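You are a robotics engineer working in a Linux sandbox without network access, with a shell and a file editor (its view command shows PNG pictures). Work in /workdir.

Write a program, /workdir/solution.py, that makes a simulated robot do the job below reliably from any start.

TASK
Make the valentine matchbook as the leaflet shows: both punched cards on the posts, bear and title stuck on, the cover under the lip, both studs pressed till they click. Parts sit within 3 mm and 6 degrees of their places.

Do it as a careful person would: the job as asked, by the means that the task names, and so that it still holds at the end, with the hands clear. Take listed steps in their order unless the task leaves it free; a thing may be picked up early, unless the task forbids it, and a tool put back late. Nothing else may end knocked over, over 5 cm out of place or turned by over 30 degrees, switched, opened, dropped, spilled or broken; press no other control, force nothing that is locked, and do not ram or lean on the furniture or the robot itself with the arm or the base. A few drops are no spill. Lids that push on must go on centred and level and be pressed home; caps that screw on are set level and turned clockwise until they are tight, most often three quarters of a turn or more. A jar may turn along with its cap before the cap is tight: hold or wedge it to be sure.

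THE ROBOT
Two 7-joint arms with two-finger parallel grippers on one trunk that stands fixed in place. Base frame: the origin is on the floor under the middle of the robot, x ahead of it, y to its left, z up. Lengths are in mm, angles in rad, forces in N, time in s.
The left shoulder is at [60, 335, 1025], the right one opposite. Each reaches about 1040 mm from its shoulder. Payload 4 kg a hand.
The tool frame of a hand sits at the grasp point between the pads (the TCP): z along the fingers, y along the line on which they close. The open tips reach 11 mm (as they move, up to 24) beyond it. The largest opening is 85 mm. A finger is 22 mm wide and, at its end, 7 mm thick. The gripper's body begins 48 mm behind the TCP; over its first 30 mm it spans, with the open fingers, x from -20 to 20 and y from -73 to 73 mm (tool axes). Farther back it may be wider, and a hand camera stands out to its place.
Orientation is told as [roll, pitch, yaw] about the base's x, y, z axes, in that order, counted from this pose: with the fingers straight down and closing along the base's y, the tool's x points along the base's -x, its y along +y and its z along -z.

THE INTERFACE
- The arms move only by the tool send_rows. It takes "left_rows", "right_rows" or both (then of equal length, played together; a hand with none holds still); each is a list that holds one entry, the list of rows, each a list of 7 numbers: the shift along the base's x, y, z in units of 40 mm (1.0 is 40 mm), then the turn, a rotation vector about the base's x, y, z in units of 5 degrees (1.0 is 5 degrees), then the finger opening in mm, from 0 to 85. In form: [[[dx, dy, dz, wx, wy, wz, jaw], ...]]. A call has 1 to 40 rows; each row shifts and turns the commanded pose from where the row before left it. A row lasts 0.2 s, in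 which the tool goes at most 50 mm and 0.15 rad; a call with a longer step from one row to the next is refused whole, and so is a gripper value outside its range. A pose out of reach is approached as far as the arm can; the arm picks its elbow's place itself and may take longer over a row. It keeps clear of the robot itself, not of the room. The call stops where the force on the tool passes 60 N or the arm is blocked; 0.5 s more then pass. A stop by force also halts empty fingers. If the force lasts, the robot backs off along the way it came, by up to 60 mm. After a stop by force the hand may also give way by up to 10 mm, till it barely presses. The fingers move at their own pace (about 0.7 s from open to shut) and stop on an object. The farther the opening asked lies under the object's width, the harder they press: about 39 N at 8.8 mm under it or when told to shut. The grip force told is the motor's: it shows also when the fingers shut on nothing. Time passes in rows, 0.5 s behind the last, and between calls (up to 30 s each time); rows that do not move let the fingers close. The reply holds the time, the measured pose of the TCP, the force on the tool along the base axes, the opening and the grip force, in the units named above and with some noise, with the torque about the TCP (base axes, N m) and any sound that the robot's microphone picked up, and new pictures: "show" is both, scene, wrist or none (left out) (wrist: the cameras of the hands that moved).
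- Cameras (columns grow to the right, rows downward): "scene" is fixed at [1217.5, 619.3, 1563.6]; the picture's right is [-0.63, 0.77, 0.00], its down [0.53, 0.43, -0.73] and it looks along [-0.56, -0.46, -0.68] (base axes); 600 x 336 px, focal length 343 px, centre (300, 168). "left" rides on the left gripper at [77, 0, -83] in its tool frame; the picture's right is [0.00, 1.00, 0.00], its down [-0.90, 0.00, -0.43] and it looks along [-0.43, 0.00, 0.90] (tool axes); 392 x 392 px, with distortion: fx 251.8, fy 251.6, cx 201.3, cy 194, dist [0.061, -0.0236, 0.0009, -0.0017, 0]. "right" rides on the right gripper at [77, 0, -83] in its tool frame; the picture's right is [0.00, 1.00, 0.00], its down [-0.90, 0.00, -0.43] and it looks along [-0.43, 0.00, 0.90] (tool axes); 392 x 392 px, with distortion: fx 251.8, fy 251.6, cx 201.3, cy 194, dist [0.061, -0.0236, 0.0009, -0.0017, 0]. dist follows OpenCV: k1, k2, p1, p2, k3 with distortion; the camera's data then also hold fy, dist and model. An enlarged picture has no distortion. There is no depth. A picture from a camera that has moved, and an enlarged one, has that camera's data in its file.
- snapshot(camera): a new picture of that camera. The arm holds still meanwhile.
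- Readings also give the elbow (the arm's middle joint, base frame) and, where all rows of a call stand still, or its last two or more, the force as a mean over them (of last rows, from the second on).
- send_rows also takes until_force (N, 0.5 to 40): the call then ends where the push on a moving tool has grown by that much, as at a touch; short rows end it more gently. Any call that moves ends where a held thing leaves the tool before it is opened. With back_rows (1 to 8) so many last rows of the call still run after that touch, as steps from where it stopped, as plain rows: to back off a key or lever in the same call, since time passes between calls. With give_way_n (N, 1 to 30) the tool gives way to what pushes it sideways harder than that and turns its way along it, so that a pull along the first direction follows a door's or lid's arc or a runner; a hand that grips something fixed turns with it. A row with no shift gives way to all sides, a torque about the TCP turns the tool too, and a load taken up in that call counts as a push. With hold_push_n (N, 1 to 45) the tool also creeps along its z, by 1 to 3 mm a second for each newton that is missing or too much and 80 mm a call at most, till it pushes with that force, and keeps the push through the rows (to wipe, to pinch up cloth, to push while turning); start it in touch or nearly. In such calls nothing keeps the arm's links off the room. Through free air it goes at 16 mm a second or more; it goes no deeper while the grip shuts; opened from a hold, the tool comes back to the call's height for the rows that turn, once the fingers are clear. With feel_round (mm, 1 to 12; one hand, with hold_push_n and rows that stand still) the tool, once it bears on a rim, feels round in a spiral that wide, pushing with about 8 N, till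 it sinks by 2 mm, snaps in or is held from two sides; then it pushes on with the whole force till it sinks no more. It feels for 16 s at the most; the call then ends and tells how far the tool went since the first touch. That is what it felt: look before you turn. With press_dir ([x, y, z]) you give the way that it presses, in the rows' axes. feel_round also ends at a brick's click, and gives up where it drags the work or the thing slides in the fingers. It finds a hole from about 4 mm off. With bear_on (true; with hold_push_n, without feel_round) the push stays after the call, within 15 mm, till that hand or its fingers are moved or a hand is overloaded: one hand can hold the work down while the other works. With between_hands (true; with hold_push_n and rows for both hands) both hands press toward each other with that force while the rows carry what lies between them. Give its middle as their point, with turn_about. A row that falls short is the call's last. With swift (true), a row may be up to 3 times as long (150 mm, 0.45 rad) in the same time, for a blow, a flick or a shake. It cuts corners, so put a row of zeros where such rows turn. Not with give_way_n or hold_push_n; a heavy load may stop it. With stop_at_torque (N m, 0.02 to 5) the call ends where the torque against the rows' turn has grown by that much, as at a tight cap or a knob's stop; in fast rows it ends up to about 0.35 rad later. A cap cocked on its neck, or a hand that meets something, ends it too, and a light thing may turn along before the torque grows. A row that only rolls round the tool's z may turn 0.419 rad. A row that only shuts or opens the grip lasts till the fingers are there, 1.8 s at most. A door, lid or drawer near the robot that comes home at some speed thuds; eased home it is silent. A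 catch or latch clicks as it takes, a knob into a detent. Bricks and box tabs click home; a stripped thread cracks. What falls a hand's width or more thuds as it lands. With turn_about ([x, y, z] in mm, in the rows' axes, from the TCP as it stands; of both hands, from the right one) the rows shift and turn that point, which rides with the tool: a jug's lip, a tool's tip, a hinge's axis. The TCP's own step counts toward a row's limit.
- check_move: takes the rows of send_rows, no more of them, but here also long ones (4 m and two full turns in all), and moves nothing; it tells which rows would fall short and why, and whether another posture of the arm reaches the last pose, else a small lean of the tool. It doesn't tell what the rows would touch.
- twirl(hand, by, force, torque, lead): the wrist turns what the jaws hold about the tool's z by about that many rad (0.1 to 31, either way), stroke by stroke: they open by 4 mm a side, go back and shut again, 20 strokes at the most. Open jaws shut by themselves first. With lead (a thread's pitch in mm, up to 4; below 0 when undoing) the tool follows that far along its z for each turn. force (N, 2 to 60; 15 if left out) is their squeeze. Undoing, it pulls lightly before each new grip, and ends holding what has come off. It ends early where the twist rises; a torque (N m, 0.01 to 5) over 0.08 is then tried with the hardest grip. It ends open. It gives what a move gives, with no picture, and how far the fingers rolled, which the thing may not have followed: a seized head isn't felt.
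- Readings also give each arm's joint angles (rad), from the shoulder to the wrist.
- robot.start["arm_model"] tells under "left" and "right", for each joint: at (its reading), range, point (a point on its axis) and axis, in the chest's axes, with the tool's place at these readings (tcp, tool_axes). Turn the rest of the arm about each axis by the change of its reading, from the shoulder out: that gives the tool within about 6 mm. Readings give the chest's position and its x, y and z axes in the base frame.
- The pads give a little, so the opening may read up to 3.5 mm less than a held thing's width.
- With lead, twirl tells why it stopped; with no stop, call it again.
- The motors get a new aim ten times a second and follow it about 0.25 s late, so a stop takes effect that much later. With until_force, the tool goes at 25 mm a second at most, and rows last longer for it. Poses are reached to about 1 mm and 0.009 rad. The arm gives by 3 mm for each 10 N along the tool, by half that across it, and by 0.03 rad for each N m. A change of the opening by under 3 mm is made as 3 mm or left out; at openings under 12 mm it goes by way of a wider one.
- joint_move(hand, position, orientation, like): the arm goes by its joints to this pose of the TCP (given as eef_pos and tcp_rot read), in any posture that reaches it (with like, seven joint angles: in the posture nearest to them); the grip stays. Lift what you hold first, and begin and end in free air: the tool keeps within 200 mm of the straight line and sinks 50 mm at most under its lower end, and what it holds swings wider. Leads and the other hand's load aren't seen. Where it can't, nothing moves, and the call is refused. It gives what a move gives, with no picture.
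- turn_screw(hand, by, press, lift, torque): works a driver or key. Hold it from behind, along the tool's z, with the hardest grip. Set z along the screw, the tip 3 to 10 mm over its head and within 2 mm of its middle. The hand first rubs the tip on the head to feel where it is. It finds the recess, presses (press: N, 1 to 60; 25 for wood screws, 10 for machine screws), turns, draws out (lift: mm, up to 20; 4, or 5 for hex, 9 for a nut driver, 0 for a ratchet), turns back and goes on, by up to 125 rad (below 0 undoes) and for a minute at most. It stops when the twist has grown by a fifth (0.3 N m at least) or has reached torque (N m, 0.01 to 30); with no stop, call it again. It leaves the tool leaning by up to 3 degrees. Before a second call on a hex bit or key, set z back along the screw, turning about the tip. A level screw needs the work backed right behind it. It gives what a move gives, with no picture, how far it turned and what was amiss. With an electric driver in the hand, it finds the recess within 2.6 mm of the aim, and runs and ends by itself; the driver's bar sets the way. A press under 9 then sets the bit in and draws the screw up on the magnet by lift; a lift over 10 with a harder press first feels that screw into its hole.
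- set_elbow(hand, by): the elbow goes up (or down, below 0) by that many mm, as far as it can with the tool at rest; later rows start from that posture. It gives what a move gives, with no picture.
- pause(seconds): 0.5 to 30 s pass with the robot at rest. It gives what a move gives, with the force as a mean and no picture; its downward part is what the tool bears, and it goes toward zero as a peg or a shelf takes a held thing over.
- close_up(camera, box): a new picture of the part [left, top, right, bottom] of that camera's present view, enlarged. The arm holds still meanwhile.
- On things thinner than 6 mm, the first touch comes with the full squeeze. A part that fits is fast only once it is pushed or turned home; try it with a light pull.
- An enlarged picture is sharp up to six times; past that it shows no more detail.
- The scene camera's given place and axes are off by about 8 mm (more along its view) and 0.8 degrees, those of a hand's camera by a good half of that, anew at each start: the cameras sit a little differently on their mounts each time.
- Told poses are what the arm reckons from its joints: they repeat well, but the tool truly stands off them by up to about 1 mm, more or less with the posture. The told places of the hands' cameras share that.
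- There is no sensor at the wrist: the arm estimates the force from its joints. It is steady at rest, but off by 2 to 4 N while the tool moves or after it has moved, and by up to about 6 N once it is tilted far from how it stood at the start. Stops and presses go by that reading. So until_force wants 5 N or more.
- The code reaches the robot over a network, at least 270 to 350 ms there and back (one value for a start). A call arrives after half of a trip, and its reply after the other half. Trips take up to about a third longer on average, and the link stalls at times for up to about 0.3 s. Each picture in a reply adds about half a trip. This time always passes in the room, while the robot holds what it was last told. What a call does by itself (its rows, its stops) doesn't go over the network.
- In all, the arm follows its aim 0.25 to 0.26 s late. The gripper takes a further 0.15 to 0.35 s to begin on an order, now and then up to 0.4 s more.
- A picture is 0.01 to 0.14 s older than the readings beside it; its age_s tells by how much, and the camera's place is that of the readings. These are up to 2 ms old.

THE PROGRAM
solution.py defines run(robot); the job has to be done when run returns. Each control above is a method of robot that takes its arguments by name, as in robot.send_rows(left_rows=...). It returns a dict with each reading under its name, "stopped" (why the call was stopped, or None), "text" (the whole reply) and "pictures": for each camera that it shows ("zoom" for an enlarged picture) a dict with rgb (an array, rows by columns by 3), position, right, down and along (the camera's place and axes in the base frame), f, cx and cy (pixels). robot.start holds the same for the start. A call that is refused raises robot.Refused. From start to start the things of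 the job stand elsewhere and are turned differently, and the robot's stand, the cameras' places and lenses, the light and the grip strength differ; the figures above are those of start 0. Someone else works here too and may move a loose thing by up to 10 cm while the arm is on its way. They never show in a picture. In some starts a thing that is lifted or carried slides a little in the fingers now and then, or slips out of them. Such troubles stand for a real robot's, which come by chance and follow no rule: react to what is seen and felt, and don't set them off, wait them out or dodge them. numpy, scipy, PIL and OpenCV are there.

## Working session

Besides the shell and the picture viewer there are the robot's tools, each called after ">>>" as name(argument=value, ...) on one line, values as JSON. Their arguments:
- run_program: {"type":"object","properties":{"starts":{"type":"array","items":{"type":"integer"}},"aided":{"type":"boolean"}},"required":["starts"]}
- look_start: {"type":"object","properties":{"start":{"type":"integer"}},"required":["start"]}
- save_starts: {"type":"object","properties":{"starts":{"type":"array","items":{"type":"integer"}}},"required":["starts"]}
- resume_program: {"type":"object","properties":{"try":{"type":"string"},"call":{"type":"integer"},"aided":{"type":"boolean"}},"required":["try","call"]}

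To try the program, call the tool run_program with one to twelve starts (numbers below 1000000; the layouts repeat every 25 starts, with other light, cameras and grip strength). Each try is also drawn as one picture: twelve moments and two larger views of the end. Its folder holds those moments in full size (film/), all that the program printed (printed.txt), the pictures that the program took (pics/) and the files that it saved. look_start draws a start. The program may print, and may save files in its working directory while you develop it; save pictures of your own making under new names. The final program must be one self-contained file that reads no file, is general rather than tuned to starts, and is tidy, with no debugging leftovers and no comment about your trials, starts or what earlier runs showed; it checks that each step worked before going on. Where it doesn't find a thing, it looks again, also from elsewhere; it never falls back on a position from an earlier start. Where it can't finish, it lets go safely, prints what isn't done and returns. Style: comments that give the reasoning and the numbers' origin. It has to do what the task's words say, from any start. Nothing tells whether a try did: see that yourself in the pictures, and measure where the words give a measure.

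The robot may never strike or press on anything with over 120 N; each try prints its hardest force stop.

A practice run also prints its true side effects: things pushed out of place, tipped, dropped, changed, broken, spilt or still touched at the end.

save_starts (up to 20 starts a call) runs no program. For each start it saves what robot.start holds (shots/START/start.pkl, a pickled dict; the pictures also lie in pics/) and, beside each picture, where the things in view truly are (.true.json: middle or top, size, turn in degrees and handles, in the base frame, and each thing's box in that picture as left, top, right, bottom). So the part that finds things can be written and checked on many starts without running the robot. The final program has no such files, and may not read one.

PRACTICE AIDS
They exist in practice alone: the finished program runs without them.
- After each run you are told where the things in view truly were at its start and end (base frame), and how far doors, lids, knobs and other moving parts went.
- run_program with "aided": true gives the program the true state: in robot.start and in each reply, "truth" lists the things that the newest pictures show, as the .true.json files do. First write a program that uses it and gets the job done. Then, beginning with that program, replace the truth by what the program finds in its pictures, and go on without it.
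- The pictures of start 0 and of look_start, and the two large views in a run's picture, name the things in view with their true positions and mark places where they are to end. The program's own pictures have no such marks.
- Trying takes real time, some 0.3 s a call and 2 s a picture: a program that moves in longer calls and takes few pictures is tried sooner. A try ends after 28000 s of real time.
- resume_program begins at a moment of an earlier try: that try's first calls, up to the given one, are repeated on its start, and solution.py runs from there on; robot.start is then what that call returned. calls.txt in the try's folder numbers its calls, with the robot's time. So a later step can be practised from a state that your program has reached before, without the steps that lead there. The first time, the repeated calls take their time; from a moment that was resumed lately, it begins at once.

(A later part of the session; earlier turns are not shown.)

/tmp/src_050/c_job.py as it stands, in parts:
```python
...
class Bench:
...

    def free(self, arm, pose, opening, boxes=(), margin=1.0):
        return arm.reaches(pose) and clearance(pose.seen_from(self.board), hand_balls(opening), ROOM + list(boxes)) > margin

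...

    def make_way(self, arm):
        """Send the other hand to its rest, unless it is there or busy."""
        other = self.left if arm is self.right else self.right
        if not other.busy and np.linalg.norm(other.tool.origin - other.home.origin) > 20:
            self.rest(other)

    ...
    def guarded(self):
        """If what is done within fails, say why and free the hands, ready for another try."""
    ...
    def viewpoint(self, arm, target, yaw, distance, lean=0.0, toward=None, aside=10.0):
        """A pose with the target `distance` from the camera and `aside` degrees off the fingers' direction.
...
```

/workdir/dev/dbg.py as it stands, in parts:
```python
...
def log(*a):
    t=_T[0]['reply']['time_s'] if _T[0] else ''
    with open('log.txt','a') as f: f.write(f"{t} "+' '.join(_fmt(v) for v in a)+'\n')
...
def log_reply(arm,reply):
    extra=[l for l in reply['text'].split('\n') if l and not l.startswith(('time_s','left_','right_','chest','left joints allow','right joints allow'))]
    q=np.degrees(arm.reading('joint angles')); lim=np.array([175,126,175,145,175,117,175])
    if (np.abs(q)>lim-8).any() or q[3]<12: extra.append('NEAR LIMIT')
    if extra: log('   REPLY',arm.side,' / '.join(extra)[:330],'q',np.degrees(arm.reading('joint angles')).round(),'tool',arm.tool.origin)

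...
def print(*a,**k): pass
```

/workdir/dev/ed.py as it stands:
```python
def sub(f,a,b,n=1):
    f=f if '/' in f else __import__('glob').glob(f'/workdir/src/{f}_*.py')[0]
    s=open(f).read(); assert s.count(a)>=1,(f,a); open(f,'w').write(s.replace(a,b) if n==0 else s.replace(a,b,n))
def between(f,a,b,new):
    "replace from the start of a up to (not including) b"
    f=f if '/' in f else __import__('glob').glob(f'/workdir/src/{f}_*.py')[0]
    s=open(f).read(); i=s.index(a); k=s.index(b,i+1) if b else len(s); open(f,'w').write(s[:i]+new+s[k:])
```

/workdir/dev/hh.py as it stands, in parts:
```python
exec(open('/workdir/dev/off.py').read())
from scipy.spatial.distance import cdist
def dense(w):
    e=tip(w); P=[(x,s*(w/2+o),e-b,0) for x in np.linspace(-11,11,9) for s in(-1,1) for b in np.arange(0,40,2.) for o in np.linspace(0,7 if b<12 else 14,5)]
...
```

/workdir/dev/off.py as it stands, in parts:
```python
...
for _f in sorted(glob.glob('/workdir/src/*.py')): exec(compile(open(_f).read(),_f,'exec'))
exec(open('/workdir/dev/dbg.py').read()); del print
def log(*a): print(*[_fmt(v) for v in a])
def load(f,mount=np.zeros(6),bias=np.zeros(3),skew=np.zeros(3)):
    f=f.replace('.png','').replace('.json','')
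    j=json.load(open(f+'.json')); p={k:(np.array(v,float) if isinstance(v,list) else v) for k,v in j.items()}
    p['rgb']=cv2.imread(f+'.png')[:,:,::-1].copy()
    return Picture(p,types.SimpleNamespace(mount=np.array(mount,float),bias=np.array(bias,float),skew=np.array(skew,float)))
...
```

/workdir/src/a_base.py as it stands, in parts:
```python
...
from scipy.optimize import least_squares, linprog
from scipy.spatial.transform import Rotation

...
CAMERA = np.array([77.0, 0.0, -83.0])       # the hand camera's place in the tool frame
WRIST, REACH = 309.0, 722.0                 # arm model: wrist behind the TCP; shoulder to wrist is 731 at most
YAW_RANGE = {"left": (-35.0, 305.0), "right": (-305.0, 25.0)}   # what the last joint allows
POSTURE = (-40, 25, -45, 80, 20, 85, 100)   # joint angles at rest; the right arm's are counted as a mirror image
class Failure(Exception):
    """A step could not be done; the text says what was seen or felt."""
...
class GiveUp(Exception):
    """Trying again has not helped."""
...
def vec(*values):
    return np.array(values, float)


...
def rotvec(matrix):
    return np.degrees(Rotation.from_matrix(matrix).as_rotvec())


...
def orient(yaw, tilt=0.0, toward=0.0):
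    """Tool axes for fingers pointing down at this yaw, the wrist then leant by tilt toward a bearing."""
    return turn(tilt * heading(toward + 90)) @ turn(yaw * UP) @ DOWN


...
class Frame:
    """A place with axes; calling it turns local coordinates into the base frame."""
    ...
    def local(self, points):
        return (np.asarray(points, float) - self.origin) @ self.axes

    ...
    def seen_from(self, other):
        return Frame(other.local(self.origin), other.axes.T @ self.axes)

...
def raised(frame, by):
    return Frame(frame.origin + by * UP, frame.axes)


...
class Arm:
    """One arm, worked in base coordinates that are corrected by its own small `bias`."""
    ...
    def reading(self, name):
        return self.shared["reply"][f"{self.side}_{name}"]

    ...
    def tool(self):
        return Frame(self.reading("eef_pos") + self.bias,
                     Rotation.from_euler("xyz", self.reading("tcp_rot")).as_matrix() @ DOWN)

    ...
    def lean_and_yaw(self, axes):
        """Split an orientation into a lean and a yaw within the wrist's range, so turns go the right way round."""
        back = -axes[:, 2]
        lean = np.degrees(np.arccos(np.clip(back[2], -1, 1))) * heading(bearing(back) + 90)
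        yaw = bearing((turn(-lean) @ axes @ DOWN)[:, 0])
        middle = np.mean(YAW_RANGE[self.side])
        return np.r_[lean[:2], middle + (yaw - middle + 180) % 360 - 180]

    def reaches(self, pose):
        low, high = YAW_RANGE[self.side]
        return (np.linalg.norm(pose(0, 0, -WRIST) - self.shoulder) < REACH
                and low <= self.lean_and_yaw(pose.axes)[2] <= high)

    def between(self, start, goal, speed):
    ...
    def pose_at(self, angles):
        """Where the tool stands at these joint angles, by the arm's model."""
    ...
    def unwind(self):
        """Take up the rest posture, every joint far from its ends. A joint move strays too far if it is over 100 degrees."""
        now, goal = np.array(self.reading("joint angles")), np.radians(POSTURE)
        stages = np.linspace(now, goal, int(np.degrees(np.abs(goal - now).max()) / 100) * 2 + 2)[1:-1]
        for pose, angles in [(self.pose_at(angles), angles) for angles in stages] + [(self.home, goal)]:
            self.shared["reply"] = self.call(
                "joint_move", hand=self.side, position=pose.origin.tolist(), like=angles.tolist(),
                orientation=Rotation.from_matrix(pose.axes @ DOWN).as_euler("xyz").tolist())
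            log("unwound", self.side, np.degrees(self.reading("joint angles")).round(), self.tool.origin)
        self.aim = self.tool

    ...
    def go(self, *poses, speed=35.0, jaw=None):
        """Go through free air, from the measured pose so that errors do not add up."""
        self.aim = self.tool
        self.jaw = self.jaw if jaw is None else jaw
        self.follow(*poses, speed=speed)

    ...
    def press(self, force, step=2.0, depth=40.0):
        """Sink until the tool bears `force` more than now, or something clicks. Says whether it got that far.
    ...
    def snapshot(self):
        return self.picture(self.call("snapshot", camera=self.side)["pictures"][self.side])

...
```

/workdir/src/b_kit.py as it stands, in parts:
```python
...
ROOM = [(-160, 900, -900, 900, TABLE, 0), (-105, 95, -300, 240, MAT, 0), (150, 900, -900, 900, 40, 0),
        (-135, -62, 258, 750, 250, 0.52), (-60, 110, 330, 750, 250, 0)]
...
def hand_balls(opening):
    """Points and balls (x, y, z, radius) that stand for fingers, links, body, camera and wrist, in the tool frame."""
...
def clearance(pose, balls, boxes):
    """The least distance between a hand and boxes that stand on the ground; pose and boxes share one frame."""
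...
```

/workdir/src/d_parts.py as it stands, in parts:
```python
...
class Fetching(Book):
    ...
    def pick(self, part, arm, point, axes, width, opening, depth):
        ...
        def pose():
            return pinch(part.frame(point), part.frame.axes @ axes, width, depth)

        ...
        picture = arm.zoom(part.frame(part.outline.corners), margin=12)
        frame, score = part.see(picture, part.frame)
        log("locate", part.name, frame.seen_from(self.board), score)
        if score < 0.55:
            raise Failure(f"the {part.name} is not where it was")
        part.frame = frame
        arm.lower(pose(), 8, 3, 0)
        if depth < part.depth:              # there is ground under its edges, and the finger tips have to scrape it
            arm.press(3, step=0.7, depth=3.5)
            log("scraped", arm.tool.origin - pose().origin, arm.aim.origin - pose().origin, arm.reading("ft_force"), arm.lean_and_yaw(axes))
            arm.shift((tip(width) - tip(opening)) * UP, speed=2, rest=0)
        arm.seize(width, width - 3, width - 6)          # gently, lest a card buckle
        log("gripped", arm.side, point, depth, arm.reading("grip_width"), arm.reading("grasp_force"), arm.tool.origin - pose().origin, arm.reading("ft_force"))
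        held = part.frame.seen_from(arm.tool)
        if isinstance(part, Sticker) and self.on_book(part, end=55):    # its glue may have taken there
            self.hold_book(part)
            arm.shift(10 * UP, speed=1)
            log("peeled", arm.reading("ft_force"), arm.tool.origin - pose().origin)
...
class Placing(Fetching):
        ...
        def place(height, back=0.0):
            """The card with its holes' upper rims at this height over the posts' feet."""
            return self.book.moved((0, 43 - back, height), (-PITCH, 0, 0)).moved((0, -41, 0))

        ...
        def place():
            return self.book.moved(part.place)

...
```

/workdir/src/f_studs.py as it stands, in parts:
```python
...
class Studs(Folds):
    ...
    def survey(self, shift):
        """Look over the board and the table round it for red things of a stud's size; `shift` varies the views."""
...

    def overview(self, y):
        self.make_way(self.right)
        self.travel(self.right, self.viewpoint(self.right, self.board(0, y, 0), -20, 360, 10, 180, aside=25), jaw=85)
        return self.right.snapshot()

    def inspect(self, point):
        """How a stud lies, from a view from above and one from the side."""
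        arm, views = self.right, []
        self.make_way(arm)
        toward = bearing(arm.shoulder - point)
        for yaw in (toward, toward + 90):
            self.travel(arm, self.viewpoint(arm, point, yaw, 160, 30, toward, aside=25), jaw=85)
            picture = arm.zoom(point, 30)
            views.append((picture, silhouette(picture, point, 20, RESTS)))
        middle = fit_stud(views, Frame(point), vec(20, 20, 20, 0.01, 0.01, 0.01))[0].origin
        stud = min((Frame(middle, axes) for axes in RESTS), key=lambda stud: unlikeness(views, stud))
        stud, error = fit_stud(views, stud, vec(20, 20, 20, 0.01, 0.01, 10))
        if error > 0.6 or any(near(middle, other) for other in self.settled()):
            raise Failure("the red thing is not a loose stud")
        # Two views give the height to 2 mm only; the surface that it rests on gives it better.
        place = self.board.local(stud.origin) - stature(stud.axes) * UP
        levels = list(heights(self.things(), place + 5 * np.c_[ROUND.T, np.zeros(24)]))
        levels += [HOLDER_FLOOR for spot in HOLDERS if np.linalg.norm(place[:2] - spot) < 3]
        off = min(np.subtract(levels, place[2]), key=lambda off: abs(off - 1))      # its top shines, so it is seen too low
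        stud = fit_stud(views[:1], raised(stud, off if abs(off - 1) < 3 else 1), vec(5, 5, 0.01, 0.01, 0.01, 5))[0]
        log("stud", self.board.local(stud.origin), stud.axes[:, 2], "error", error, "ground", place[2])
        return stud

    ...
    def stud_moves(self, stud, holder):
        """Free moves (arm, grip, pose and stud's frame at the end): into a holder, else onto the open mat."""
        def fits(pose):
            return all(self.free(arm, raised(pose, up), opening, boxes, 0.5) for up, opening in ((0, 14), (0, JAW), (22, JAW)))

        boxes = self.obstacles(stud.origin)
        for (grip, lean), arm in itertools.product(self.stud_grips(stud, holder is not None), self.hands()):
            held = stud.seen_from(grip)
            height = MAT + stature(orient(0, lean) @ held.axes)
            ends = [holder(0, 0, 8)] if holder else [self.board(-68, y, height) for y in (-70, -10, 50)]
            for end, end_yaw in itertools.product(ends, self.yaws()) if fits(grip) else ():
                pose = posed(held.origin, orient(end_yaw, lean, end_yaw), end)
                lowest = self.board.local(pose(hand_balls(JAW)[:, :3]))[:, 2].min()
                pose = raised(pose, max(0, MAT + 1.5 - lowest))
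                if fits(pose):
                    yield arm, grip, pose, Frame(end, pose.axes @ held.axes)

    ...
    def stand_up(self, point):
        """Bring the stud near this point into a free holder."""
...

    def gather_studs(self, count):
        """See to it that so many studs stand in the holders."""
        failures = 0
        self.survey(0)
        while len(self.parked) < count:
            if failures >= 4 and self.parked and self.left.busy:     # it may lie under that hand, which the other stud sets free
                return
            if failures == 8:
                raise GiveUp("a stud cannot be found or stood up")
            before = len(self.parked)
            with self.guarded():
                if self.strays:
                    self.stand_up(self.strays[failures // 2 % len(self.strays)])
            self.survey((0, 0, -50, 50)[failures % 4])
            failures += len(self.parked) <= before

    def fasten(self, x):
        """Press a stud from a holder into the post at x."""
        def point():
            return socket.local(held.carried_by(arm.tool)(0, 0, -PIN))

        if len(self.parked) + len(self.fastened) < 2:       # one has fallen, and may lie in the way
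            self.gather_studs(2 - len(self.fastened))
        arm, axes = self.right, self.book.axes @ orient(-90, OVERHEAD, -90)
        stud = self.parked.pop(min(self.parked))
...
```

```bash
cd /workdir; python3 - <<'P'
import sys; sys.path.insert(0,'dev')
s=open('dev/dbg.py').read()
s=s.replace("'right joints allow'))]","'right joints allow')) and 'stops so far' not in l]")
open('dev/dbg.py','w').write(s)
P
grep -v "stops so far" runs/066_start67/log.txt | tail -60 | cut -c1-260; cat dev/ed.py
```

```text
5.3 unwound left [-39.0, 20.0, -39.0, 77.0, 12.0, 88.0, 91.0] [479.8, 419.9, 1100.2]
10.4 unwound right [-39.0, 20.0, -39.0, 77.0, 12.0, 88.0, 91.0] [479.9, -419.9, 1100.3]
13.8 wrap coarse <[644.98, -28.79, 769.0] y0.50 t0.0> 0.94 0.88
16.6 view right -10 <[642.6, -28.99, 773.08] y0.43 t0.0> 1.00
25.1 view right -270 <[636.12, -27.98, 773.96] y0.44 t0.1> 1.00
29.5 view right -180 <[634.09, -33.34, 770.84] y0.32 t0.4> 1.00
34.0 view right -90 <[641.71, -35.28, 771.52] y0.38 t0.2> 0.71
34.0 mount [-1.88, -4.34, 1.74, 0.12, -0.21, 0.25] <[639.02, -30.89, 769.41] y0.10 t0.0> rms 0.13
48.0 felt <[639.02, -30.89, 769.41] y0.10 t0.0> 768.23 [-0.4, -3.5, 7.7]
49.4 mount [-1.9, -4.66, 2.85, 0.12, -0.2, 0.24] <[639.13, -30.73, 768.24] y0.12 t0.0> rms 0.13
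53.7 rest right [-52.0, 28.0, -66.0, 76.0, 25.0, 92.0, 79.0]
58.7 view left 10 <[646.25, -32.34, 760.3] y-0.20 t0.4> 1.00
67.3 view left 270 <[637.44, -37.31, 760.52] y-0.23 t0.4> 1.00
71.5 view left 180 <[638.33, -27.32, 758.47] y-0.14 t0.3> 1.00
76.1 view left 90 <[644.36, -26.46, 759.17] y-0.08 t0.4> 0.60
76.1 mount [2.91, 0.26, -10.49, 0.42, 0.04, 0.04] <[639.58, -30.25, 769.07] y-0.19 t0.0> rms 0.12
89.4 felt <[639.58, -30.25, 769.07] y-0.19 t0.0> 768.62 [-1.4, -0.3, 8.2]
90.8 mount [2.92, 0.11, -10.06, 0.42, 0.04, 0.03] <[639.66, -30.29, 768.63] y-0.18 t0.0> rms 0.12
96.6 rest left [-54.0, 32.0, -74.0, 76.0, 30.0, 94.0, 74.0]
96.6 CHECKPOINT setup
100.2 found title <[-60.57, -264.25, 3.09] y-0.00 t0.0> [-0.0, 0.0, 0.0] 0.92 0.96
100.2    TRUE title sticker:[580, -295, 771] y180.0 t0
103.4 card <[0.07, -0.79, -0.57] y-1.02 t1.3> [1.26, 0.33, -1.02] 1.00
103.4 found pink card <[34.11, -244.79, 1.63] y1.98 t1.3> [1.25, 0.34, -0.0] 0.86 0.96
103.4    TRUE pink card:[675, -275, 771] y-178.0 t0
108.5 found bear <[-60.07, 168.67, 4.23] y0.60 t0.0> [-0.0, 0.0, 0.0] 0.88 0.87
108.5    TRUE bear sticker:[580, 139, 771] y180.0 t0
111.7 card <[0.48, 0.2, -0.65] y0.86 t0.2> [0.14, -0.19, 0.86] 0.99
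111.7 found blue card <[35.49, 185.18, 1.55] y-2.14 t0.2> [0.14, -0.19, 0.0] 0.82 0.95
111.7    TRUE blue card:[675, 155, 771] y178.0 t0
111.7 CHECKPOINT parts
120.9 strays [-120.85, -142.63, -2.0] [-53.43, -159.66, -2.0]
131.2 stud [-119.28, -142.39, -8.0] [-0.0, 0.0, 1.0] error 0.18 ground -18.33
131.2 plan right [25.51, -25.4, -134.88] [36.0, 0.07, -89.88] [-75.0, -205.0, 5.5]
135.3 see stud [0.43, -0.04, -0.0] [-0.0, 0.0, -0.0] 0.03
147.2 TROUBLE forced drop parked 0.66
147.2    TRUE red press stud:[528, -233, 758] y-45.0 t180 | red press stud:[585, -190, 765] y88.0 t90
153.7    REPLY right NEAR LIMIT q [40.0, 21.0, 31.0, 93.0, 169.0, -59.0, -27.0] tool [527.8, -194.2, 995.9]
156.8 strays [-114.05, -200.85, -2.0] [-52.65, -159.72, -2.0]
162.8    REPLY right NEAR LIMIT q [47.0, 38.0, 51.0, 138.0, 61.0, -34.0, -64.0] tool [487.1, -241.5, 815.2]
167.4 stud [-112.55, -202.68, -13.7] [-0.0, -0.0, -1.0] error 0.19 ground -17.75
167.4 plan right [0.12, -60.0, -179.88] [-30.0, -0.06, -89.88] [-68.0, -70.0, -4.0]
173.7    REPLY right right hand out of reach, approached as far as the arm can: row 10 (row 10: joint 4 at its end (1 is at the shoulder); short by 1.0 mm and 0.07 rad) / NEAR LIMIT q [-27.0, 86.0, -85.0, 145.0, -46.0, -103.0, 110.0] tool [506.6, -239.2, 822.1
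173.7 TROUBLE the right arm did not reach the pose asked of it
173.7    TRUE red press stud:[528, -233, 758] y-45.0 t180 | red press stud:[585, -190, 765] y88.0 t90
176.5    REPLY right NEAR LIMIT q [-28.0, 78.0, -88.0, 144.0, -52.0, -98.0, 108.0] tool [506.4, -239.3, 853.1]
187.4 strays [-115.08, -200.87, -2.0] [-53.89, -159.5, -2.0] [-74.9, -266.54, -2.0] [-51.03, -267.61, -2.0]
198.3    REPLY right NEAR LIMIT q [61.0, 67.0, 85.0, 124.0, -104.0, 68.0, 175.0] tool [557.7, -207.4, 819.8]
198.3 stud [-53.1, -159.3, -4.0] [1.0, -0.04, -0.0] error 0.19 ground -10.64
198.3 plan right [0.0, -0.0, -2.09] [-0.0, -0.0, -89.88] [-68.0, -70.0, -4.0]
201.5    REPLY right right hand out of reach, approached as far as the arm can: row 6 (row 6: joint 6, 7 at its end (1 is at the shoulder); short by 1.0 mm and 0.105 rad) / NEAR LIMIT q [52.0, 102.0, 124.0, 110.0, -109.0, 117.0, 175.0] tool [570.4, -198.7, 821
201.5 TROUBLE the right arm did not reach the pose asked of it
201.5    TRUE red press stud:[585, -190, 765] y88.0 t90
204.1    REPLY right right hand out of reach, approached as far as the arm can: row 6 (row 6: joint 6, 7 at its end (1 is at the shoulder); short by 6.0 mm and 0.0 rad) / NEAR LIMIT q [52.0, 98.0, 126.0, 109.0, -107.0, 118.0, 175.0] tool [571.4, -197.6, 846.4]
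206.4    REPLY right right hand out of reach, approached as far as the arm can: row 2 (row 2: joint 6, 7 at its end (1 is at the shoulder); short by 31.0 mm and 0.105 rad) / NEAR LIMIT q [52.0, 98.0, 126.0, 109.0, -106.0, 118.0, 175.0] tool [571.4, -196.9, 848
206.4 CRASH make:1752>gather_studs:1651>survey:1446>overview:1464>travel:711 Failure('the right arm did not reach the pose asked of it')
207.7 rest left [-54.0, 32.0, -75.0, 76.0, 31.0, 94.0, 74.0]
208.9    REPLY right right hand out of reach, approached as far as the arm can: row 2 (row 2: joint 6, 7 at its end (1 is at the shoulder); short by 37.0 mm and 0.07 rad) / NEAR LIMIT q [51.0, 93.0, 125.0, 107.0, -99.0, 118.0, 175.0] tool [564.5, -217.3, 873.6
def sub(f,a,b,n=1):
    f=f if '/' in f else __import__('glob').glob(f'/workdir/src/{f}_*.py')[0]
    s=open(f).read(); assert s.count(a)>=1,(f,a); open(f,'w').write(s.replace(a,b) if n==0 else s.replace(a,b,n))
def between(f,a,b,new):
    "replace from the start of a up to (not including) b"
    f=f if '/' in f else __import__('glob').glob(f'/workdir/src/{f}_*.py')[0]
    s=open(f).read(); i=s.index(a); k=s.index(b,i+1) if b else len(s); open(f,'w').write(s[:i]+new+s[k:])
```

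```bash
cd /workdir; grep -v "stops so far" runs/066_start70/log.txt | awk '$1>1300' | cut -c1-230 | head -120
```

```text
1314.5 held stud [-0.43, 0.21, -0.0] 0.33
1314.5    TRUE red press stud:[678, -8, 788] y-78.0 t0 | red press stud:[713, 18, 780] y101.0 t0
1314.5 socket [-18.5, 43.5, 6.6] 0.11
1314.5 lip check 0.31
1319.7 over socket [-0.09, 0.05, 2.51]
1325.3 entered [0.23, 0.21, -1.48] [-0.2, 1.7, 6.8]
1334.6    REPLY right heard: snap q [-6.0, 76.0, -60.0, 57.0, 26.0, 53.0, 65.0] tool [677.6, 11.2, 805.5]
1334.6 pressed [0.6, 0.67, -2.64] [0.6, 1.5, 17.7]
1340.7 CHECKPOINT stud2
1342.9 book coarse <[5.79, 4.32, 7.3] y2.00 t0.0> 0.89
1342.9 book <[6.33, 4.44, 0.18] y1.78 t0.0> 61
1342.9    TRUE wrap foot fold:101.1 | wrap front cover:91.0 | wrap lip:76.8 | wrap spine:88.5 | wrap:[697, -25, 768] y-178.0 t0
1342.9 misplaced title <[-73.21, -232.5, -5.8] y-1.77 t0.0>
1347.5 locate title <[-58.54, -264.2, 3.2] y0.01 t0.0> 0.96
1356.2 gripped right [0.0, 0.0, 0.0] 3.20 56.00 17.60 [0.11, 0.04, 0.25] [0.8, 1.4, 2.6]
1360.8 TROUBLE forced drop title 0.37
1360.8    TRUE title sticker:[682, -235, 759] y180.0 t0
1366.2 book coarse <[6.33, 4.44, 7.3] y1.78 t0.0> 0.89
1366.2 book <[6.39, 6.41, 0.22] y1.78 t0.0> 65
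1366.2    TRUE wrap foot fold:101.3 | wrap front cover:91.0 | wrap lip:76.5 | wrap spine:88.5 | wrap:[697, -25, 768] y-178.0 t0
1369.2 book coarse <[6.45, 4.41, 7.3] y1.78 t0.0> 0.89
1369.2 book <[6.39, 4.62, 0.21] y1.80 t0.0> 59
1369.2    TRUE wrap foot fold:101.3 | wrap front cover:91.0 | wrap lip:76.5 | wrap spine:88.5 | wrap:[697, -25, 768] y-178.0 t0
1374.8 found title <[-60.43, -265.1, 3.0] y0.01 t0.0> [0.0, 0.0, -0.0] 0.47 0.20
1374.8    TRUE title sticker:[682, -235, 759] y180.0 t0
1389.8 spotted title [-60.0, 178.0] 0.68 [6.0, 46.0] 0.58 [-22.0, -88.0] 0.54 [-8.0, -206.0] 0.86
1392.3 found title <[-7.0, -205.0, -9.0] y-0.00 t0.0> [0.0, 0.0, 0.0] 0.89 0.97
1392.3    TRUE title sticker:[682, -235, 759] y180.0 t0
1392.3 misplaced title <[-19.98, -174.09, -18.0] y-1.80 t0.0>
1398.2 locate title <[-7.5, -205.0, -9.0] y-0.00 t0.0> 0.96
1411.5 scraped [0.91, -0.4, -3.53] [1.04, -0.48, -3.5] [1.0, 0.6, 0.5] [0.0, -0.0, -90.0]
1416.8 no grip 50.40 0.70
1419.5 TROUBLE the right hand did not get a grip
1419.5    TRUE title sticker:[682, -235, 759] y180.0 t0
1425.0 book coarse <[6.39, 4.62, 7.3] y1.80 t0.0> 0.89
1425.0 book <[6.57, 4.33, 0.22] y1.78 t0.0> 63
1425.0    TRUE wrap foot fold:101.3 | wrap front cover:91.0 | wrap lip:76.5 | wrap spine:88.5 | wrap:[697, -25, 768] y-178.0 t0
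1428.1 book coarse <[4.57, 4.27, 7.3] y1.78 t0.0> 0.89
1428.1 book <[6.2, 4.46, 0.19] y1.79 t0.0> 59
1428.1    TRUE wrap foot fold:101.3 | wrap front cover:91.0 | wrap lip:76.5 | wrap spine:88.5 | wrap:[697, -25, 768] y-178.0 t0
1433.4 found title <[-7.0, -205.0, -9.0] y-0.00 t0.0> [0.0, 0.0, 0.0] 0.92 0.96
1433.4    TRUE title sticker:[682, -235, 759] y180.0 t0
1433.4 misplaced title <[-19.73, -173.95, -18.0] y-1.79 t0.0>
1439.5 locate title <[-7.5, -205.5, -9.0] y-0.75 t0.0> 0.91
1452.7 scraped [0.01, -0.5, -3.63] [-0.08, -0.56, -3.5] [1.0, 0.6, 0.3] [0.0, -0.0, -90.0]
1458.0 no grip 49.60 0.60
1460.7 TROUBLE the right hand did not get a grip
1460.7    TRUE title sticker:[684, -235, 759] y179.0 t0
1466.3 book coarse <[6.2, 4.46, 7.3] y1.79 t0.0> 0.89
1466.3 book <[6.38, 4.12, 0.2] y1.82 t0.0> 59
1466.3    TRUE wrap foot fold:101.3 | wrap front cover:91.0 | wrap lip:76.5 | wrap spine:88.5 | wrap:[697, -25, 768] y-178.0 t0
1469.3 book coarse <[6.38, 4.12, 7.3] y1.82 t0.0> 0.89
1469.3 book <[6.57, 4.27, 0.13] y1.81 t0.0> 61
1469.3    TRUE wrap foot fold:101.3 | wrap front cover:91.0 | wrap lip:76.5 | wrap spine:88.5 | wrap:[697, -25, 768] y-178.0 t0
1474.6 found title <[-4.99, -205.03, -9.0] y-0.75 t0.0> [0.0, 0.0, 0.0] 0.90 0.94
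1474.6    TRUE title sticker:[684, -235, 759] y179.0 t0
1474.6 misplaced title <[-18.16, -173.83, -18.0] y-2.56 t0.0>
1480.7 locate title <[-5.49, -205.03, -9.0] y-0.75 t0.0> 0.95
1494.3 scraped [0.4, 0.44, -3.23] [0.4, 0.32, -3.5] [0.9, 0.9, 0.3] [0.0, -0.0, -90.0]
1497.9    REPLY right stopped in row 3 (right hand): the held thing left the tool; the commanded pose is now the measured one q [-4.0, 63.0, -34.0, 60.0, 33.0, 65.0, 61.0] tool [684.9, -227.0, 780.6]
1497.9 TROUBLE something slipped out of the right hand
1497.9    TRUE title sticker:[683, -235, 759] y179.0 t0
1503.5 book coarse <[6.57, 4.27, 7.3] y1.81 t0.0> 0.89
1503.5 book <[6.36, 4.34, 0.21] y1.79 t0.0> 62
1503.5    TRUE wrap foot fold:101.3 | wrap front cover:91.0 | wrap lip:76.5 | wrap spine:88.5 | wrap:[697, -25, 768] y-178.0 t0
1506.5 book coarse <[6.36, 4.34, 7.3] y1.79 t0.0> 0.89
1506.5 book <[6.65, 4.59, 0.18] y1.83 t0.0> 60
1506.5    TRUE wrap foot fold:101.3 | wrap front cover:91.0 | wrap lip:76.5 | wrap spine:88.5 | wrap:[697, -25, 768] y-178.0 t0
1511.9 found title <[-5.99, -204.52, -9.0] y-0.75 t0.0> [0.0, 0.0, 0.0] 0.90 0.95
1511.9    TRUE title sticker:[683, -235, 759] y179.0 t0
1511.9 misplaced title <[-19.3, -173.6, -18.0] y-2.58 t0.0>
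1518.2 locate title <[-6.49, -204.51, -9.0] y-1.50 t0.0> 0.89
1531.5 scraped [-0.42, 1.03, -3.63] [-0.72, 0.56, -3.5] [0.7, 1.2, 0.6] [0.0, -0.0, -90.0]
1535.7    REPLY right stopped in row 5 (right hand): the held thing left the tool; the commanded pose is now the measured one q [-4.0, 62.0, -32.0, 61.0, 31.0, 64.0, 61.0] tool [683.2, -226.2, 780.5]
1535.7 TROUBLE something slipped out of the right hand
1535.7    TRUE title sticker:[689, -235, 759] y179.0 t0
1541.5 book coarse <[6.65, 4.59, 7.3] y1.83 t0.0> 0.88
1541.5 book <[6.36, 4.52, 0.13] y1.80 t0.0> 62
1541.5    TRUE wrap foot fold:101.3 | wrap front cover:91.0 | wrap lip:76.5 | wrap spine:88.5 | wrap:[697, -25, 768] y-178.0 t0
1544.5 book coarse <[6.36, 4.52, 7.3] y1.80 t0.0> 0.89
1544.5 book <[6.45, 4.65, 0.18] y1.81 t0.0> 61
1544.5    TRUE wrap foot fold:101.3 | wrap front cover:91.0 | wrap lip:76.5 | wrap spine:88.5 | wrap:[697, -25, 768] y-178.0 t0
1549.8 found title <[0.52, -204.2, -9.0] y-1.50 t0.0> [0.0, 0.0, 0.0] 0.91 0.95
1549.8    TRUE title sticker:[689, -235, 759] y179.0 t0
1549.8 misplaced title <[-12.52, -173.56, -18.0] y-3.31 t0.0>
1555.8 locate title <[0.01, -204.68, -9.0] y-1.50 t0.0> 0.92
1569.0 scraped [0.09, 0.54, -3.53] [0.24, 0.4, -3.5] [1.5, 1.5, 0.8] [0.0, -0.0, -90.0]
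1572.7    REPLY right stopped in row 5 (right hand): the held thing left the tool; the commanded pose is now the measured one q [-2.0, 63.0, -29.0, 59.0, 28.0, 65.0, 63.0] tool [689.8, -226.1, 777.8]
1572.7 TROUBLE something slipped out of the right hand
1572.7    TRUE title sticker:[689, -234, 759] y179.0 t0
1575.4 CRASH make:1752>persist:1702 GiveUp('gave up after 6 tries')
1579.0 rest left [-21.0, 17.0, -13.0, 77.0, 4.0, 87.0, 99.0]
1582.4 rest right [-38.0, 20.0, -37.0, 77.0, 12.0, 87.0, 91.0]
```

```bash
cd /workdir; cat > /tmp/t1.py <<'P'
import pickle,glob,types,numpy as np
exec(''.join(open(f).read() for f in sorted(glob.glob('/workdir/src/*.py'))))
st=pickle.load(open(sorted(glob.glob('/workdir/shots/*/start.pkl'))[0],'rb'))
R=types.SimpleNamespace(start=st)
a=Arm(R,'right',{'reply':st})
print(np.degrees(st['arm_model']['right']['range']).round())
for q in [(51,93,125,107,-99,118,175),(-27,86,-85,145,-46,-103,110),(61,67,85,124,-104,68,175),(47,38,51,138,61,-34,-64),(40,21,31,93,169,-59,-27)]:
    q=np.radians(q); g=np.radians(POSTURE)
    print('straight',[a.pose_at(s).origin.round().astype(int).tolist() for s in np.linspace(q,g,7)])
    m=q.copy(); m[[1,3]]=g[[1,3]]
    print('two     ',[a.pose_at(s).origin.round().astype(int).tolist() for s in np.r_[np.linspace(q,m,4),np.linspace(m,g,5)[1:]]])
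P
python3 /tmp/t1.py; head -5 runs/066_start67/calls.txt | cut -c1-300; grep -h "unwound" runs/051_start*/log.txt | awk '$1>20' | cut -c1-100
```

```text
[[-175.  175.]
 [-126.  126.]
 [-175.  175.]
 [   2.  145.]
 [-175.  175.]
 [-117.  117.]
 [-175.  175.]]
straight [[561, -214, 872], [485, -300, 804], [409, -305, 802], [369, -307, 844], [369, -337, 891], [413, -386, 949], [484, -430, 1058]]
two      [[561, -214, 872], [594, -172, 1049], [577, -187, 1239], [507, -261, 1412], [535, -298, 1216], [482, -330, 1088], [446, -378, 1037], [484, -430, 1058]]
straight [[505, -241, 819], [572, -146, 861], [615, -84, 917], [623, -73, 949], [606, -134, 954], [568, -269, 973], [484, -430, 1058]]
two      [[505, -241, 819], [651, -307, 1004], [682, -365, 1268], [570, -394, 1538], [694, -254, 1588], [749, -144, 1439], [693, -220, 1184], [484, -430, 1058]]
straight [[561, -212, 819], [477, -196, 754], [417, -176, 775], [395, -190, 832], [407, -246, 893], [443, -330, 959], [484, -430, 1058]]
two      [[561, -212, 819], [651, -118, 970], [689, -60, 1172], [665, -55, 1398], [654, -104, 1188], [579, -187, 1070], [512, -297, 1033], [484, -430, 1058]]
straight [[486, -245, 815], [542, -311, 816], [574, -368, 832], [581, -411, 863], [566, -435, 910], [534, -440, 975], [484, -430, 1058]]
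two      [[486, -245, 815], [649, -180, 949], [750, -113, 1142], [770, -58, 1371], [837, -253, 1281], [787, -402, 1156], [652, -454, 1064], [484, -430, 1058]]
straight [[527, -192, 999], [660, -117, 1062], [772, -171, 1164], [809, -323, 1210], [750, -467, 1166], [624, -504, 1084], [484, -430, 1058]]
two      [[527, -192, 999], [556, -181, 1015], [583, -170, 1032], [609, -158, 1049], [771, -110, 1170], [836, -324, 1251], [708, -506, 1139], [484, -430, 1058]]
1 1.5 s send_rows
2 5.3 s joint_move
3 6.8 s send_rows
4 10.4 s joint_move
5 13.8 s send_rows
303.8 unwound right [10.0, 36.0, 50.0, 79.0, 99.0, -41.0, 9.0] [802.2, -499.9, 1125.3]
308.0 unwound right [-14.0, 30.0, 4.0, 80.0, 58.0, 21.0, 56.0] [754.8, -649.6, 1127.2]
312.4 unwound right [-39.0, 20.0, -39.0, 77.0, 13.0, 87.0, 90.0] [480.0, -419.7, 1100.2]
254.4 unwound right [10.0, 32.0, 45.0, 80.0, 103.0, -37.0, 6.0] [804.2, -471.0, 1146.9]
258.5 unwound right [-14.0, 29.0, 2.0, 80.0, 60.0, 23.0, 54.0] [756.8, -630.5, 1145.9]
262.7 unwound right [-39.0, 20.0, -39.0, 77.0, 12.0, 87.0, 90.0] [479.7, -419.6, 1100.3]
411.6 unwound right [10.0, 35.0, 50.0, 80.0, 100.0, -40.0, 8.0] [802.0, -494.7, 1126.9]
415.8 unwound right [-14.0, 30.0, 4.0, 80.0, 58.0, 22.0, 55.0] [754.7, -644.9, 1128.5]
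420.1 unwound right [-38.0, 20.0, -39.0, 77.0, 12.0, 87.0, 91.0] [479.5, -419.7, 1100.1]
258.8 unwound right [10.0, 36.0, 50.0, 79.0, 99.0, -41.0, 9.0] [801.8, -503.5, 1123.0]
263.0 unwound right [-14.0, 31.0, 5.0, 80.0, 59.0, 21.0, 54.0] [753.9, -650.7, 1124.8]
267.3 unwound right [-39.0, 20.0, -39.0, 77.0, 12.0, 87.0, 91.0] [480.3, -420.0, 1100.2]
20.2 unwound right [-36.0, 24.0, -30.0, 78.0, 14.0, 86.0, 54.0] [476.8, -469.1, 1053.7]
23.1 unwound right [-39.0, 20.0, -41.0, 77.0, 13.0, 88.0, 90.0] [480.0, -419.8, 1099.8]
24.2 unwound right [-39.0, 20.0, -39.0, 76.0, 12.0, 88.0, 91.0] [480.2, -419.8, 1100.2]
347.4 unwound right [11.0, 32.0, 45.0, 79.0, 104.0, -38.0, 4.0] [804.9, -459.7, 1154.3]
351.5 unwound right [-14.0, 28.0, 1.0, 80.0, 61.0, 23.0, 53.0] [758.4, -623.3, 1152.9]
355.8 unwound right [-39.0, 20.0, -39.0, 77.0, 13.0, 88.0, 91.0] [480.1, -420.2, 1100.5]
256.1 unwound right [10.0, 27.0, 36.0, 79.0, 109.0, -34.0, -1.0] [800.6, -417.5, 1188.3]
260.1 unwound right [-14.0, 26.0, -3.0, 80.0, 64.0, 25.0, 50.0] [759.3, -597.1, 1183.8]
264.2 unwound right [-39.0, 20.0, -40.0, 76.0, 13.0, 88.0, 90.0] [480.1, -420.0, 1100.0]
338.2 unwound right [11.0, 31.0, 44.0, 79.0, 104.0, -37.0, 4.0] [804.9, -455.3, 1157.8]
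342.3 unwound right [-13.0, 28.0, 2.0, 80.0, 61.0, 23.0, 52.0] [757.4, -620.2, 1156.6]
346.5 unwound right [-38.0, 20.0, -38.0, 77.0, 12.0, 87.0, 91.0] [479.9, -420.1, 1099.9]
1003.4 unwound right [10.0, 28.0, 39.0, 79.0, 107.0, -35.0, 1.0] [803.1, -430.5, 1177.2]
1007.5 unwound right [-14.0, 27.0, -2.0, 80.0, 63.0, 25.0, 51.0] [760.1, -605.6, 1173.5]
1011.7 unwound right [-38.0, 20.0, -39.0, 77.0, 13.0, 88.0, 91.0] [480.0, -419.8, 1099.9]
```

```bash
cd /workdir; for s in 63 64 66; do echo == $s; grep -v "stops so far" runs/066_start$s/log.txt | sed -n '/CHECKPOINT folded/,$p' | grep -v -E "rest |see stud" | head -24 | cut -c1-250; done
```

```text
== 63
705.2 CHECKPOINT folded
722.9 TROUBLE forced drop stud1 0.52
722.9    TRUE red press stud:[566, -190, 770] y-117.0 t0 | red press stud:[601, -84, 766] y177.0 t166
732.5 strays [-38.84, -53.98, -2.0]
742.6 stud [-39.44, -52.61, -0.0] [-0.0, -0.0, 1.0] error 0.32 ground -14.21
742.6 plan right [0.0, -0.0, -170.32] [0.0, -0.0, -89.97] [-68.0, -70.0, -0.0]
778.0 stud [-68.05, -68.89, -5.7] [-0.0, -0.0, -1.0] error 0.16 ground -10.98
778.0 plan right [60.0, 0.04, -89.97] [-30.0, -0.02, -89.97] [-68.0, -70.0, -4.04]
796.2 TROUBLE the right hand was stopped: stopped in row 3 (right hand): the force on the tool passed its limit at 66 N (the readings are from after the stop) (hand on the other arm); the commanded pose is now the measured one
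796.2    TRUE red press stud:[566, -190, 770] y-117.0 t0 | red press stud:[586, -91, 806] y-144.0 t98
812.3 strays [-69.48, -71.05, -2.0] [-72.37, -267.25, -2.0]
822.5 stud [-69.22, -70.33, -5.7] [-0.0, -0.0, -1.0] error 0.15 ground -11.04
822.5 plan right [60.0, 0.04, -89.97] [-30.0, -0.02, -89.97] [-68.0, -70.0, -4.02]
857.0 stud [-65.68, -65.89, -4.0] [0.01, -1.0, 0.0] error 0.21 ground -11.72
857.0 plan right [60.0, 0.65, -89.38] [-28.98, 7.75, -104.97] [-75.0, -205.0, 5.5]
877.7    TRUE red press stud:[559, -259, 780] y84.0 t0 | red press stud:[566, -190, 770] y-117.0 t0
877.7 holder <[-74.54, -205.0, -2.48] y0.08 t0.0> 0.93
890.3 in holder 4.46 [-0.5, 1.0, 9.5]
896.0    TRUE red press stud:[566, -190, 770] y-117.0 t0 | red press stud:[566, -235, 770] y84.0 t0
905.0 stud [-73.8, -204.34, 4.3] [-0.0, 0.0, 1.0] error 0.17 ground -7.42
912.4 strays [-72.25, -266.75, -2.0]
934.8 held stud [0.05, -0.07, -0.0] 0.33
934.8    TRUE red press stud:[566, -190, 770] y-117.0 t0 | red press stud:[660, -10, 789] y84.0 t2
934.8 socket [22.3, 41.2, 6.6] 0.07
== 64
782.3 CHECKPOINT folded
802.2 TROUBLE forced drop stud1 0.97
802.2    TRUE red press stud:[616, -289, 770] y5.0 t0 | red press stud:[721, -105, 781] y-18.0 t91
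811.7 strays [34.87, 28.47, 12.0]
817.4 TROUBLE the right hand was stopped: stopped in row 21 (right hand): the force on the tool passed its limit at 60 N (the readings are from after the stop) (hand on the other arm); the commanded pose is now the measured one
817.4    TRUE red press stud:[616, -289, 770] y5.0 t0 | red press stud:[738, -94, 782] y-14.0 t91
826.3 strays [-74.08, -266.33, -2.0]
832.7 TROUBLE no stud is to be seen where one should be
832.7    TRUE red press stud:[616, -289, 770] y5.0 t0 | red press stud:[738, -95, 782] y-14.0 t91
845.3 strays
852.2 strays [63.43, 34.12, -2.0] [-73.88, -265.4, -2.0] [-34.48, -265.9, -2.0]
858.6 TROUBLE no stud is to be seen where one should be
858.6    TRUE red press stud:[616, -289, 770] y5.0 t0 | red press stud:[738, -95, 782] y-14.0 t91
871.1 TROUBLE the right arm did not reach the pose asked of it
871.1    TRUE red press stud:[616, -289, 770] y5.0 t0 | red press stud:[738, -95, 782] y-14.0 t91
877.9 strays [-74.09, -266.52, -2.0] [-47.32, -266.71, -2.0]
884.3 TROUBLE no stud is to be seen where one should be
884.3    TRUE red press stud:[616, -289, 770] y5.0 t0 | red press stud:[738, -95, 782] y-14.0 t91
897.1 strays [-73.76, -267.04, -2.0]
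903.5 TROUBLE no stud is to be seen where one should be
903.5    TRUE red press stud:[616, -289, 770] y5.0 t0 | red press stud:[738, -95, 782] y-14.0 t91
917.0 strays [-74.06, -266.51, -2.0]
923.6 TROUBLE no stud is to be seen where one should be
923.6    TRUE red press stud:[616, -289, 770] y5.0 t0 | red press stud:[738, -95, 782] y-14.0 t91
== 66
686.9 CHECKPOINT folded
703.9 TROUBLE forced drop stud1 0.48
703.9    TRUE red press stud:[457, -123, 753] y168.0 t0 | red press stud:[516, -190, 770] y-81.0 t0
713.5 strays [-134.79, -93.33, -2.0] [-73.68, -265.95, -2.0]
718.9    REPLY right NEAR LIMIT q [35.0, 29.0, 11.0, 142.0, 16.0, -22.0, -15.0] tool [422.0, -143.1, 815.9]
723.2    REPLY right NEAR LIMIT q [50.0, 31.0, 34.0, 142.0, 45.0, -27.0, 47.0] tool [432.2, -146.3, 819.0]
723.2 stud [-132.89, -92.32, -12.26] [-0.0, -0.0, 1.0] error 0.19 ground -24.26
723.2 plan right [36.0, 0.14, -89.78] [36.0, 0.14, -89.78] [-75.0, -205.0, 5.5]
733.7 TROUBLE the right hand was stopped: stopped in row 1 (right hand): the force on the tool passed its limit at 60 N (the readings are from after the stop); the commanded pose is now the measured one
733.7    TRUE red press stud:[457, -123, 759] y168.0 t6 | red press stud:[516, -190, 770] y-81.0 t0
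743.6 strays [-145.05, -109.7, -2.0] [-75.95, -267.71, -2.0]
755.0 stud [-141.32, -107.85, -13.7] [-0.0, -0.0, -1.0] error 0.12 ground -18.49
755.0 plan right [60.0, 0.23, -89.78] [-30.0, -0.11, -89.78] [-68.0, -70.0, -4.01]
790.0 stud [-67.8, -65.34, -4.0] [0.06, -1.0, 0.0] error 0.28 ground -11.20
790.0 plan right [59.89, 3.58, -86.58] [-29.01, 7.66, -104.78] [-75.0, -205.0, 5.5]
810.7    TRUE red press stud:[512, -257, 781] y-79.0 t1 | red press stud:[516, -190, 770] y-81.0 t0
810.7 holder <[-76.68, -205.3, -2.38] y0.12 t0.0> 0.97
821.4 in holder 4.27 [-1.1, 1.5, 4.8]
826.9    TRUE red press stud:[516, -190, 770] y-81.0 t0 | red press stud:[516, -234, 770] y-78.0 t0
835.9 stud [-75.38, -203.23, 4.3] [-0.0, 0.0, 1.0] error 0.16 ground -6.57
843.0 strays [-74.89, -266.78, -2.0]
865.3 held stud [-0.61, 0.47, 0.0] 0.44
865.3    TRUE red press stud:[610, -10, 793] y-78.0 t31
865.3 socket [16.2, 36.0, 6.6] 0.03
```

```bash
cd /workdir; cp -r src /tmp/src_066; python3 - <<'P'
import sys; sys.path.insert(0,'dev')
from ed import *
# reach
sub('a','WRIST, REACH = 309.0, 722.0                 # arm model: wrist behind the TCP; shoulder to wrist is 731 at most',
 'WRIST, REACH = 309.0, (275.0, 722.0)        # arm model: wrist behind the TCP; shoulder to wrist can be 243 to 731')
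sub('a','''        return (np.linalg.norm(pose(0, 0, -WRIST) - self.shoulder) < REACH
                and low <= self.lean_and_yaw(pose.axes)[2] <= high)
''','''        return (REACH[0] < np.linalg.norm(pose(0, 0, -WRIST) - self.shoulder) < REACH[1]
                and low <= self.lean_and_yaw(pose.axes)[2] <= high)

    def stands_at(self, pose):
        error = self.tool.seen_from(pose)
        return np.linalg.norm(error.origin) < 4 and np.linalg.norm(rotvec(error.axes)) < 3

    @property
    def flipped(self):
        """Whether the wrist has bent over backward, after which the other joints soon run into their ends."""
        return self.reading("joint angles")[5] < 0
''')
sub('a','''        stages = np.linspace(now, goal, int(np.degrees(np.abs(goal - now).max()) / 100) * 2 + 2)[1:-1]
''','''        low = self.tool.origin[2] < self.home.origin[2] - 50
        start = now + low * (goal - now) * vec(0, 0.6, 0, 0.6, 0, 0, 0)     # shoulder and elbow first, to get off the table
        stages = np.linspace(start, goal, int(np.degrees(np.abs(goal - now).max()) / 100) * 2 + 2)[1 - low:-1]
''')
sub('a','from scipy.spatial.transform import Rotation','from scipy.spatial.distance import cdist\nfrom scipy.spatial.transform import Rotation')
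between('c','    def free(self, arm, pose','    def make_way','''    def apart(self, poses, opening):
        """Whether the right hand keeps clear of the left one, if that is busy, in all these poses."""
        ours, theirs = hand_balls(opening), hand_balls(0)
        return not self.left.busy or all(
            (cdist(pose(ours[:, :3]), self.left.tool(theirs[:, :3])) - ours[:, 3:] - theirs[:, 3]).min() > 8 for pose in poses)

    def free(self, arm, pose, opening, boxes=(), margin=1.0):
        return (arm.reaches(pose) and clearance(pose.seen_from(self.board), hand_balls(opening), ROOM + list(boxes)) > margin
                and self.apart([pose], opening))

    def route(self, arm, pose, jaw, height):
        """Up, over and down, with the finger tips at least `height` over the wrap on the way.

        The left hand comes in by a gate in front of the leaflet's stand. The right one turns farther out if it has to.
        """
        level = self.board.origin[2] + height + 24
        start, end = (raised(frame, max(0, level - frame.origin[2])) for frame in (arm.tool, pose))
        if arm is self.left and (self.board.local(start.origin)[1] > 260) != (self.board.local(end.origin)[1] > 260):
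            return start, Frame(self.board(-150, 130, 220), orient(70)), end, pose
        for out in (0, 100, 200):
            first, last = (Frame(frame.origin - (0, out, 0), frame.axes) for frame in (start, end))
            if self.apart(arm.between(first, last, 20), max(arm.jaw, jaw or 0)):
                break
        return (start, first, last, end, pose) if out else (start, end, pose)

    def rest(self, arm, jaw=None, unwind=False):
        arm.go(*self.route(arm, arm.home, jaw, 55), jaw=jaw)
        log("rest", arm.side, np.degrees(arm.reading("joint angles")).round())
        if unwind or arm.flipped or not arm.stands_at(arm.home):
            arm.unwind()

    def travel(self, arm, pose, jaw=None, height=55.0):
        """Go to a pose. An empty hand whose joints are in the way starts afresh from its rest."""
        for again in (False, True):
            if arm.source is None and (again or arm.flipped):
                self.rest(arm, unwind=again)
            arm.go(*self.route(arm, pose, jaw, height), jaw=jaw)
            if arm.stands_at(pose):
                return
        raise Failure(f"the {arm.side} arm did not reach the pose asked of it")

''')
# scraping depth
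sub('d','''            arm.press(3, step=0.7, depth=3.5)
''','''            arm.press(3, step=0.7, depth=7)
''')
# stud height
sub('f','raised(stud, off if abs(off - 1) < 3 else 1)','raised(stud, off if abs(off - 1) < 3 else max(1, min(levels) - place[2]))')
# moves keep apart
sub('f','''                if fits(pose):
                    yield arm''','''                if fits(pose) and self.apart(arm.between(grip, pose, 20), 14):
                    yield arm''')
sub('f','''    def overview(self, y):
        self.make_way(self.right)
        self.travel(self.right, self.viewpoint(self.right, self.board(0, y, 0), -20, 360, 10, 180, aside=25), jaw=85)
        return self.right.snapshot()
''','''    def overview(self, y):
        """A picture of the board round this y: from the front, or from the right while the left hand is on the lip."""
        view = (-90, 320, 25, -90) if self.left.busy else (-20, 360, 10, 180)
        self.make_way(self.right)
        self.travel(self.right, self.viewpoint(self.right, self.board(0, y, 0), *view, aside=25), jaw=85)
        return self.right.snapshot()
''')
between('f','    def gather_studs','    def fasten','''    def in_the_way(self, point):
        """Whether a stray stud lies where the fingers go to take a parked one or to press it in."""
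        return (np.all(np.abs(self.book.local(point)[:2]) < (45, 60))
                or any(np.linalg.norm((point - stud.origin)[:2]) < 35 for stud in self.parked.values()))

    def gather_studs(self, count):
        """See to it that so many studs stand in the holders. One is enough if it sets the left hand free."""
        failures = 0
        while failures < 8:
            before = len(self.parked)
            with self.guarded():
                self.survey((0, 0, -50, 50)[failures % 4])
                enough = self.parked and self.left.busy and (failures >= 4 or not any(map(self.in_the_way, self.strays)))
                if enough or len(self.parked) >= count:
                    return
                if self.strays:
                    self.stand_up(self.strays[failures // 2 % len(self.strays)])
            failures += len(self.parked) <= before
        raise GiveUp("a stud cannot be found or stood up")

''')
P
grep -n "gate()" src/*.py; grep -n "def viewpoint" -A14 src/c_job.py
```

```text
93:    def viewpoint(self, arm, target, yaw, distance, lean=0.0, toward=None, aside=10.0):
94-        """A pose with the target `distance` from the camera and `aside` degrees off the fingers' direction.
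95-
96-        The wrist leans toward the shoulder, or as asked, by as much more as reach and room need.
97-        """
98-        toward = bearing(arm.shoulder - target) if toward is None else toward
99-        anchor = CAMERA + distance * (turn(vec(0, -aside, 0)) @ UP)
100-        for more, swing in itertools.product(range(0, 45, 3), (0, -25, 25)):
101-            pose = posed(anchor, orient(yaw, lean + more, toward + swing), target)
102-            if self.free(arm, pose, 85, margin=12):
103-                return pose
104-        raise Failure(f"the {arm.side} hand cannot look at {np.round(target)}")
105-
106-    def find_wrap(self):
107-        """Find the long bright wrap on the dark board, from high above."""
```

```bash
cd /workdir; cat > /tmp/t1.py <<'P'
import pickle,glob,types,numpy as np
exec(''.join(open(f).read() for f in sorted(glob.glob('/workdir/src/*.py'))))
st=pickle.load(open(sorted(glob.glob('/workdir/shots/*/start.pkl'))[0],'rb'))
R=types.SimpleNamespace(start=st)
a=Arm(R,'right',{'reply':st})
for q in [(-27,86,-85,145,-46,-103,110),(35,29,11,142,16,-22,-15),(50,31,34,142,45,-27,47),(47,38,51,138,61,-34,-64),(0,30,0,145,0,30,0),(0,30,0,135,0,30,0),(0,30,0,5,0,30,0)]:
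    p=a.pose_at(np.radians(q)); print(q,p.origin.round(),np.linalg.norm(p(0,0,-WRIST)-a.shoulder).round(), a.lean_and_yaw(p.axes).round())
P
python3 /tmp/t1.py
```

```text
(-27, 86, -85, 145, -46, -103, 110) [ 505. -241.  819.] 237.0 [   3.  -46. -135.]
(35, 29, 11, 142, 16, -22, -15) [ 426. -141.  816.] 263.0 [  14.  -27. -152.]
(50, 31, 34, 142, 45, -27, 47) [ 428. -148.  818.] 266.0 [ 14. -26. -62.]
(47, 38, 51, 138, 61, -34, -64) [ 486. -245.  815.] 289.0 [   6.  -29. -168.]
(0, 30, 0, 145, 0, 30, 0) [ 167. -329.  795.] 243.0 [  -0.   25. -180.]
(0, 30, 0, 135, 0, 30, 0) [ 272. -329.  787.] 298.0 [  -0.   15. -180.]
(0, 30, 0, 5, 0, 30, 0) [ 731. -329. 1778.] 735.0 [   0. -115. -180.]
```

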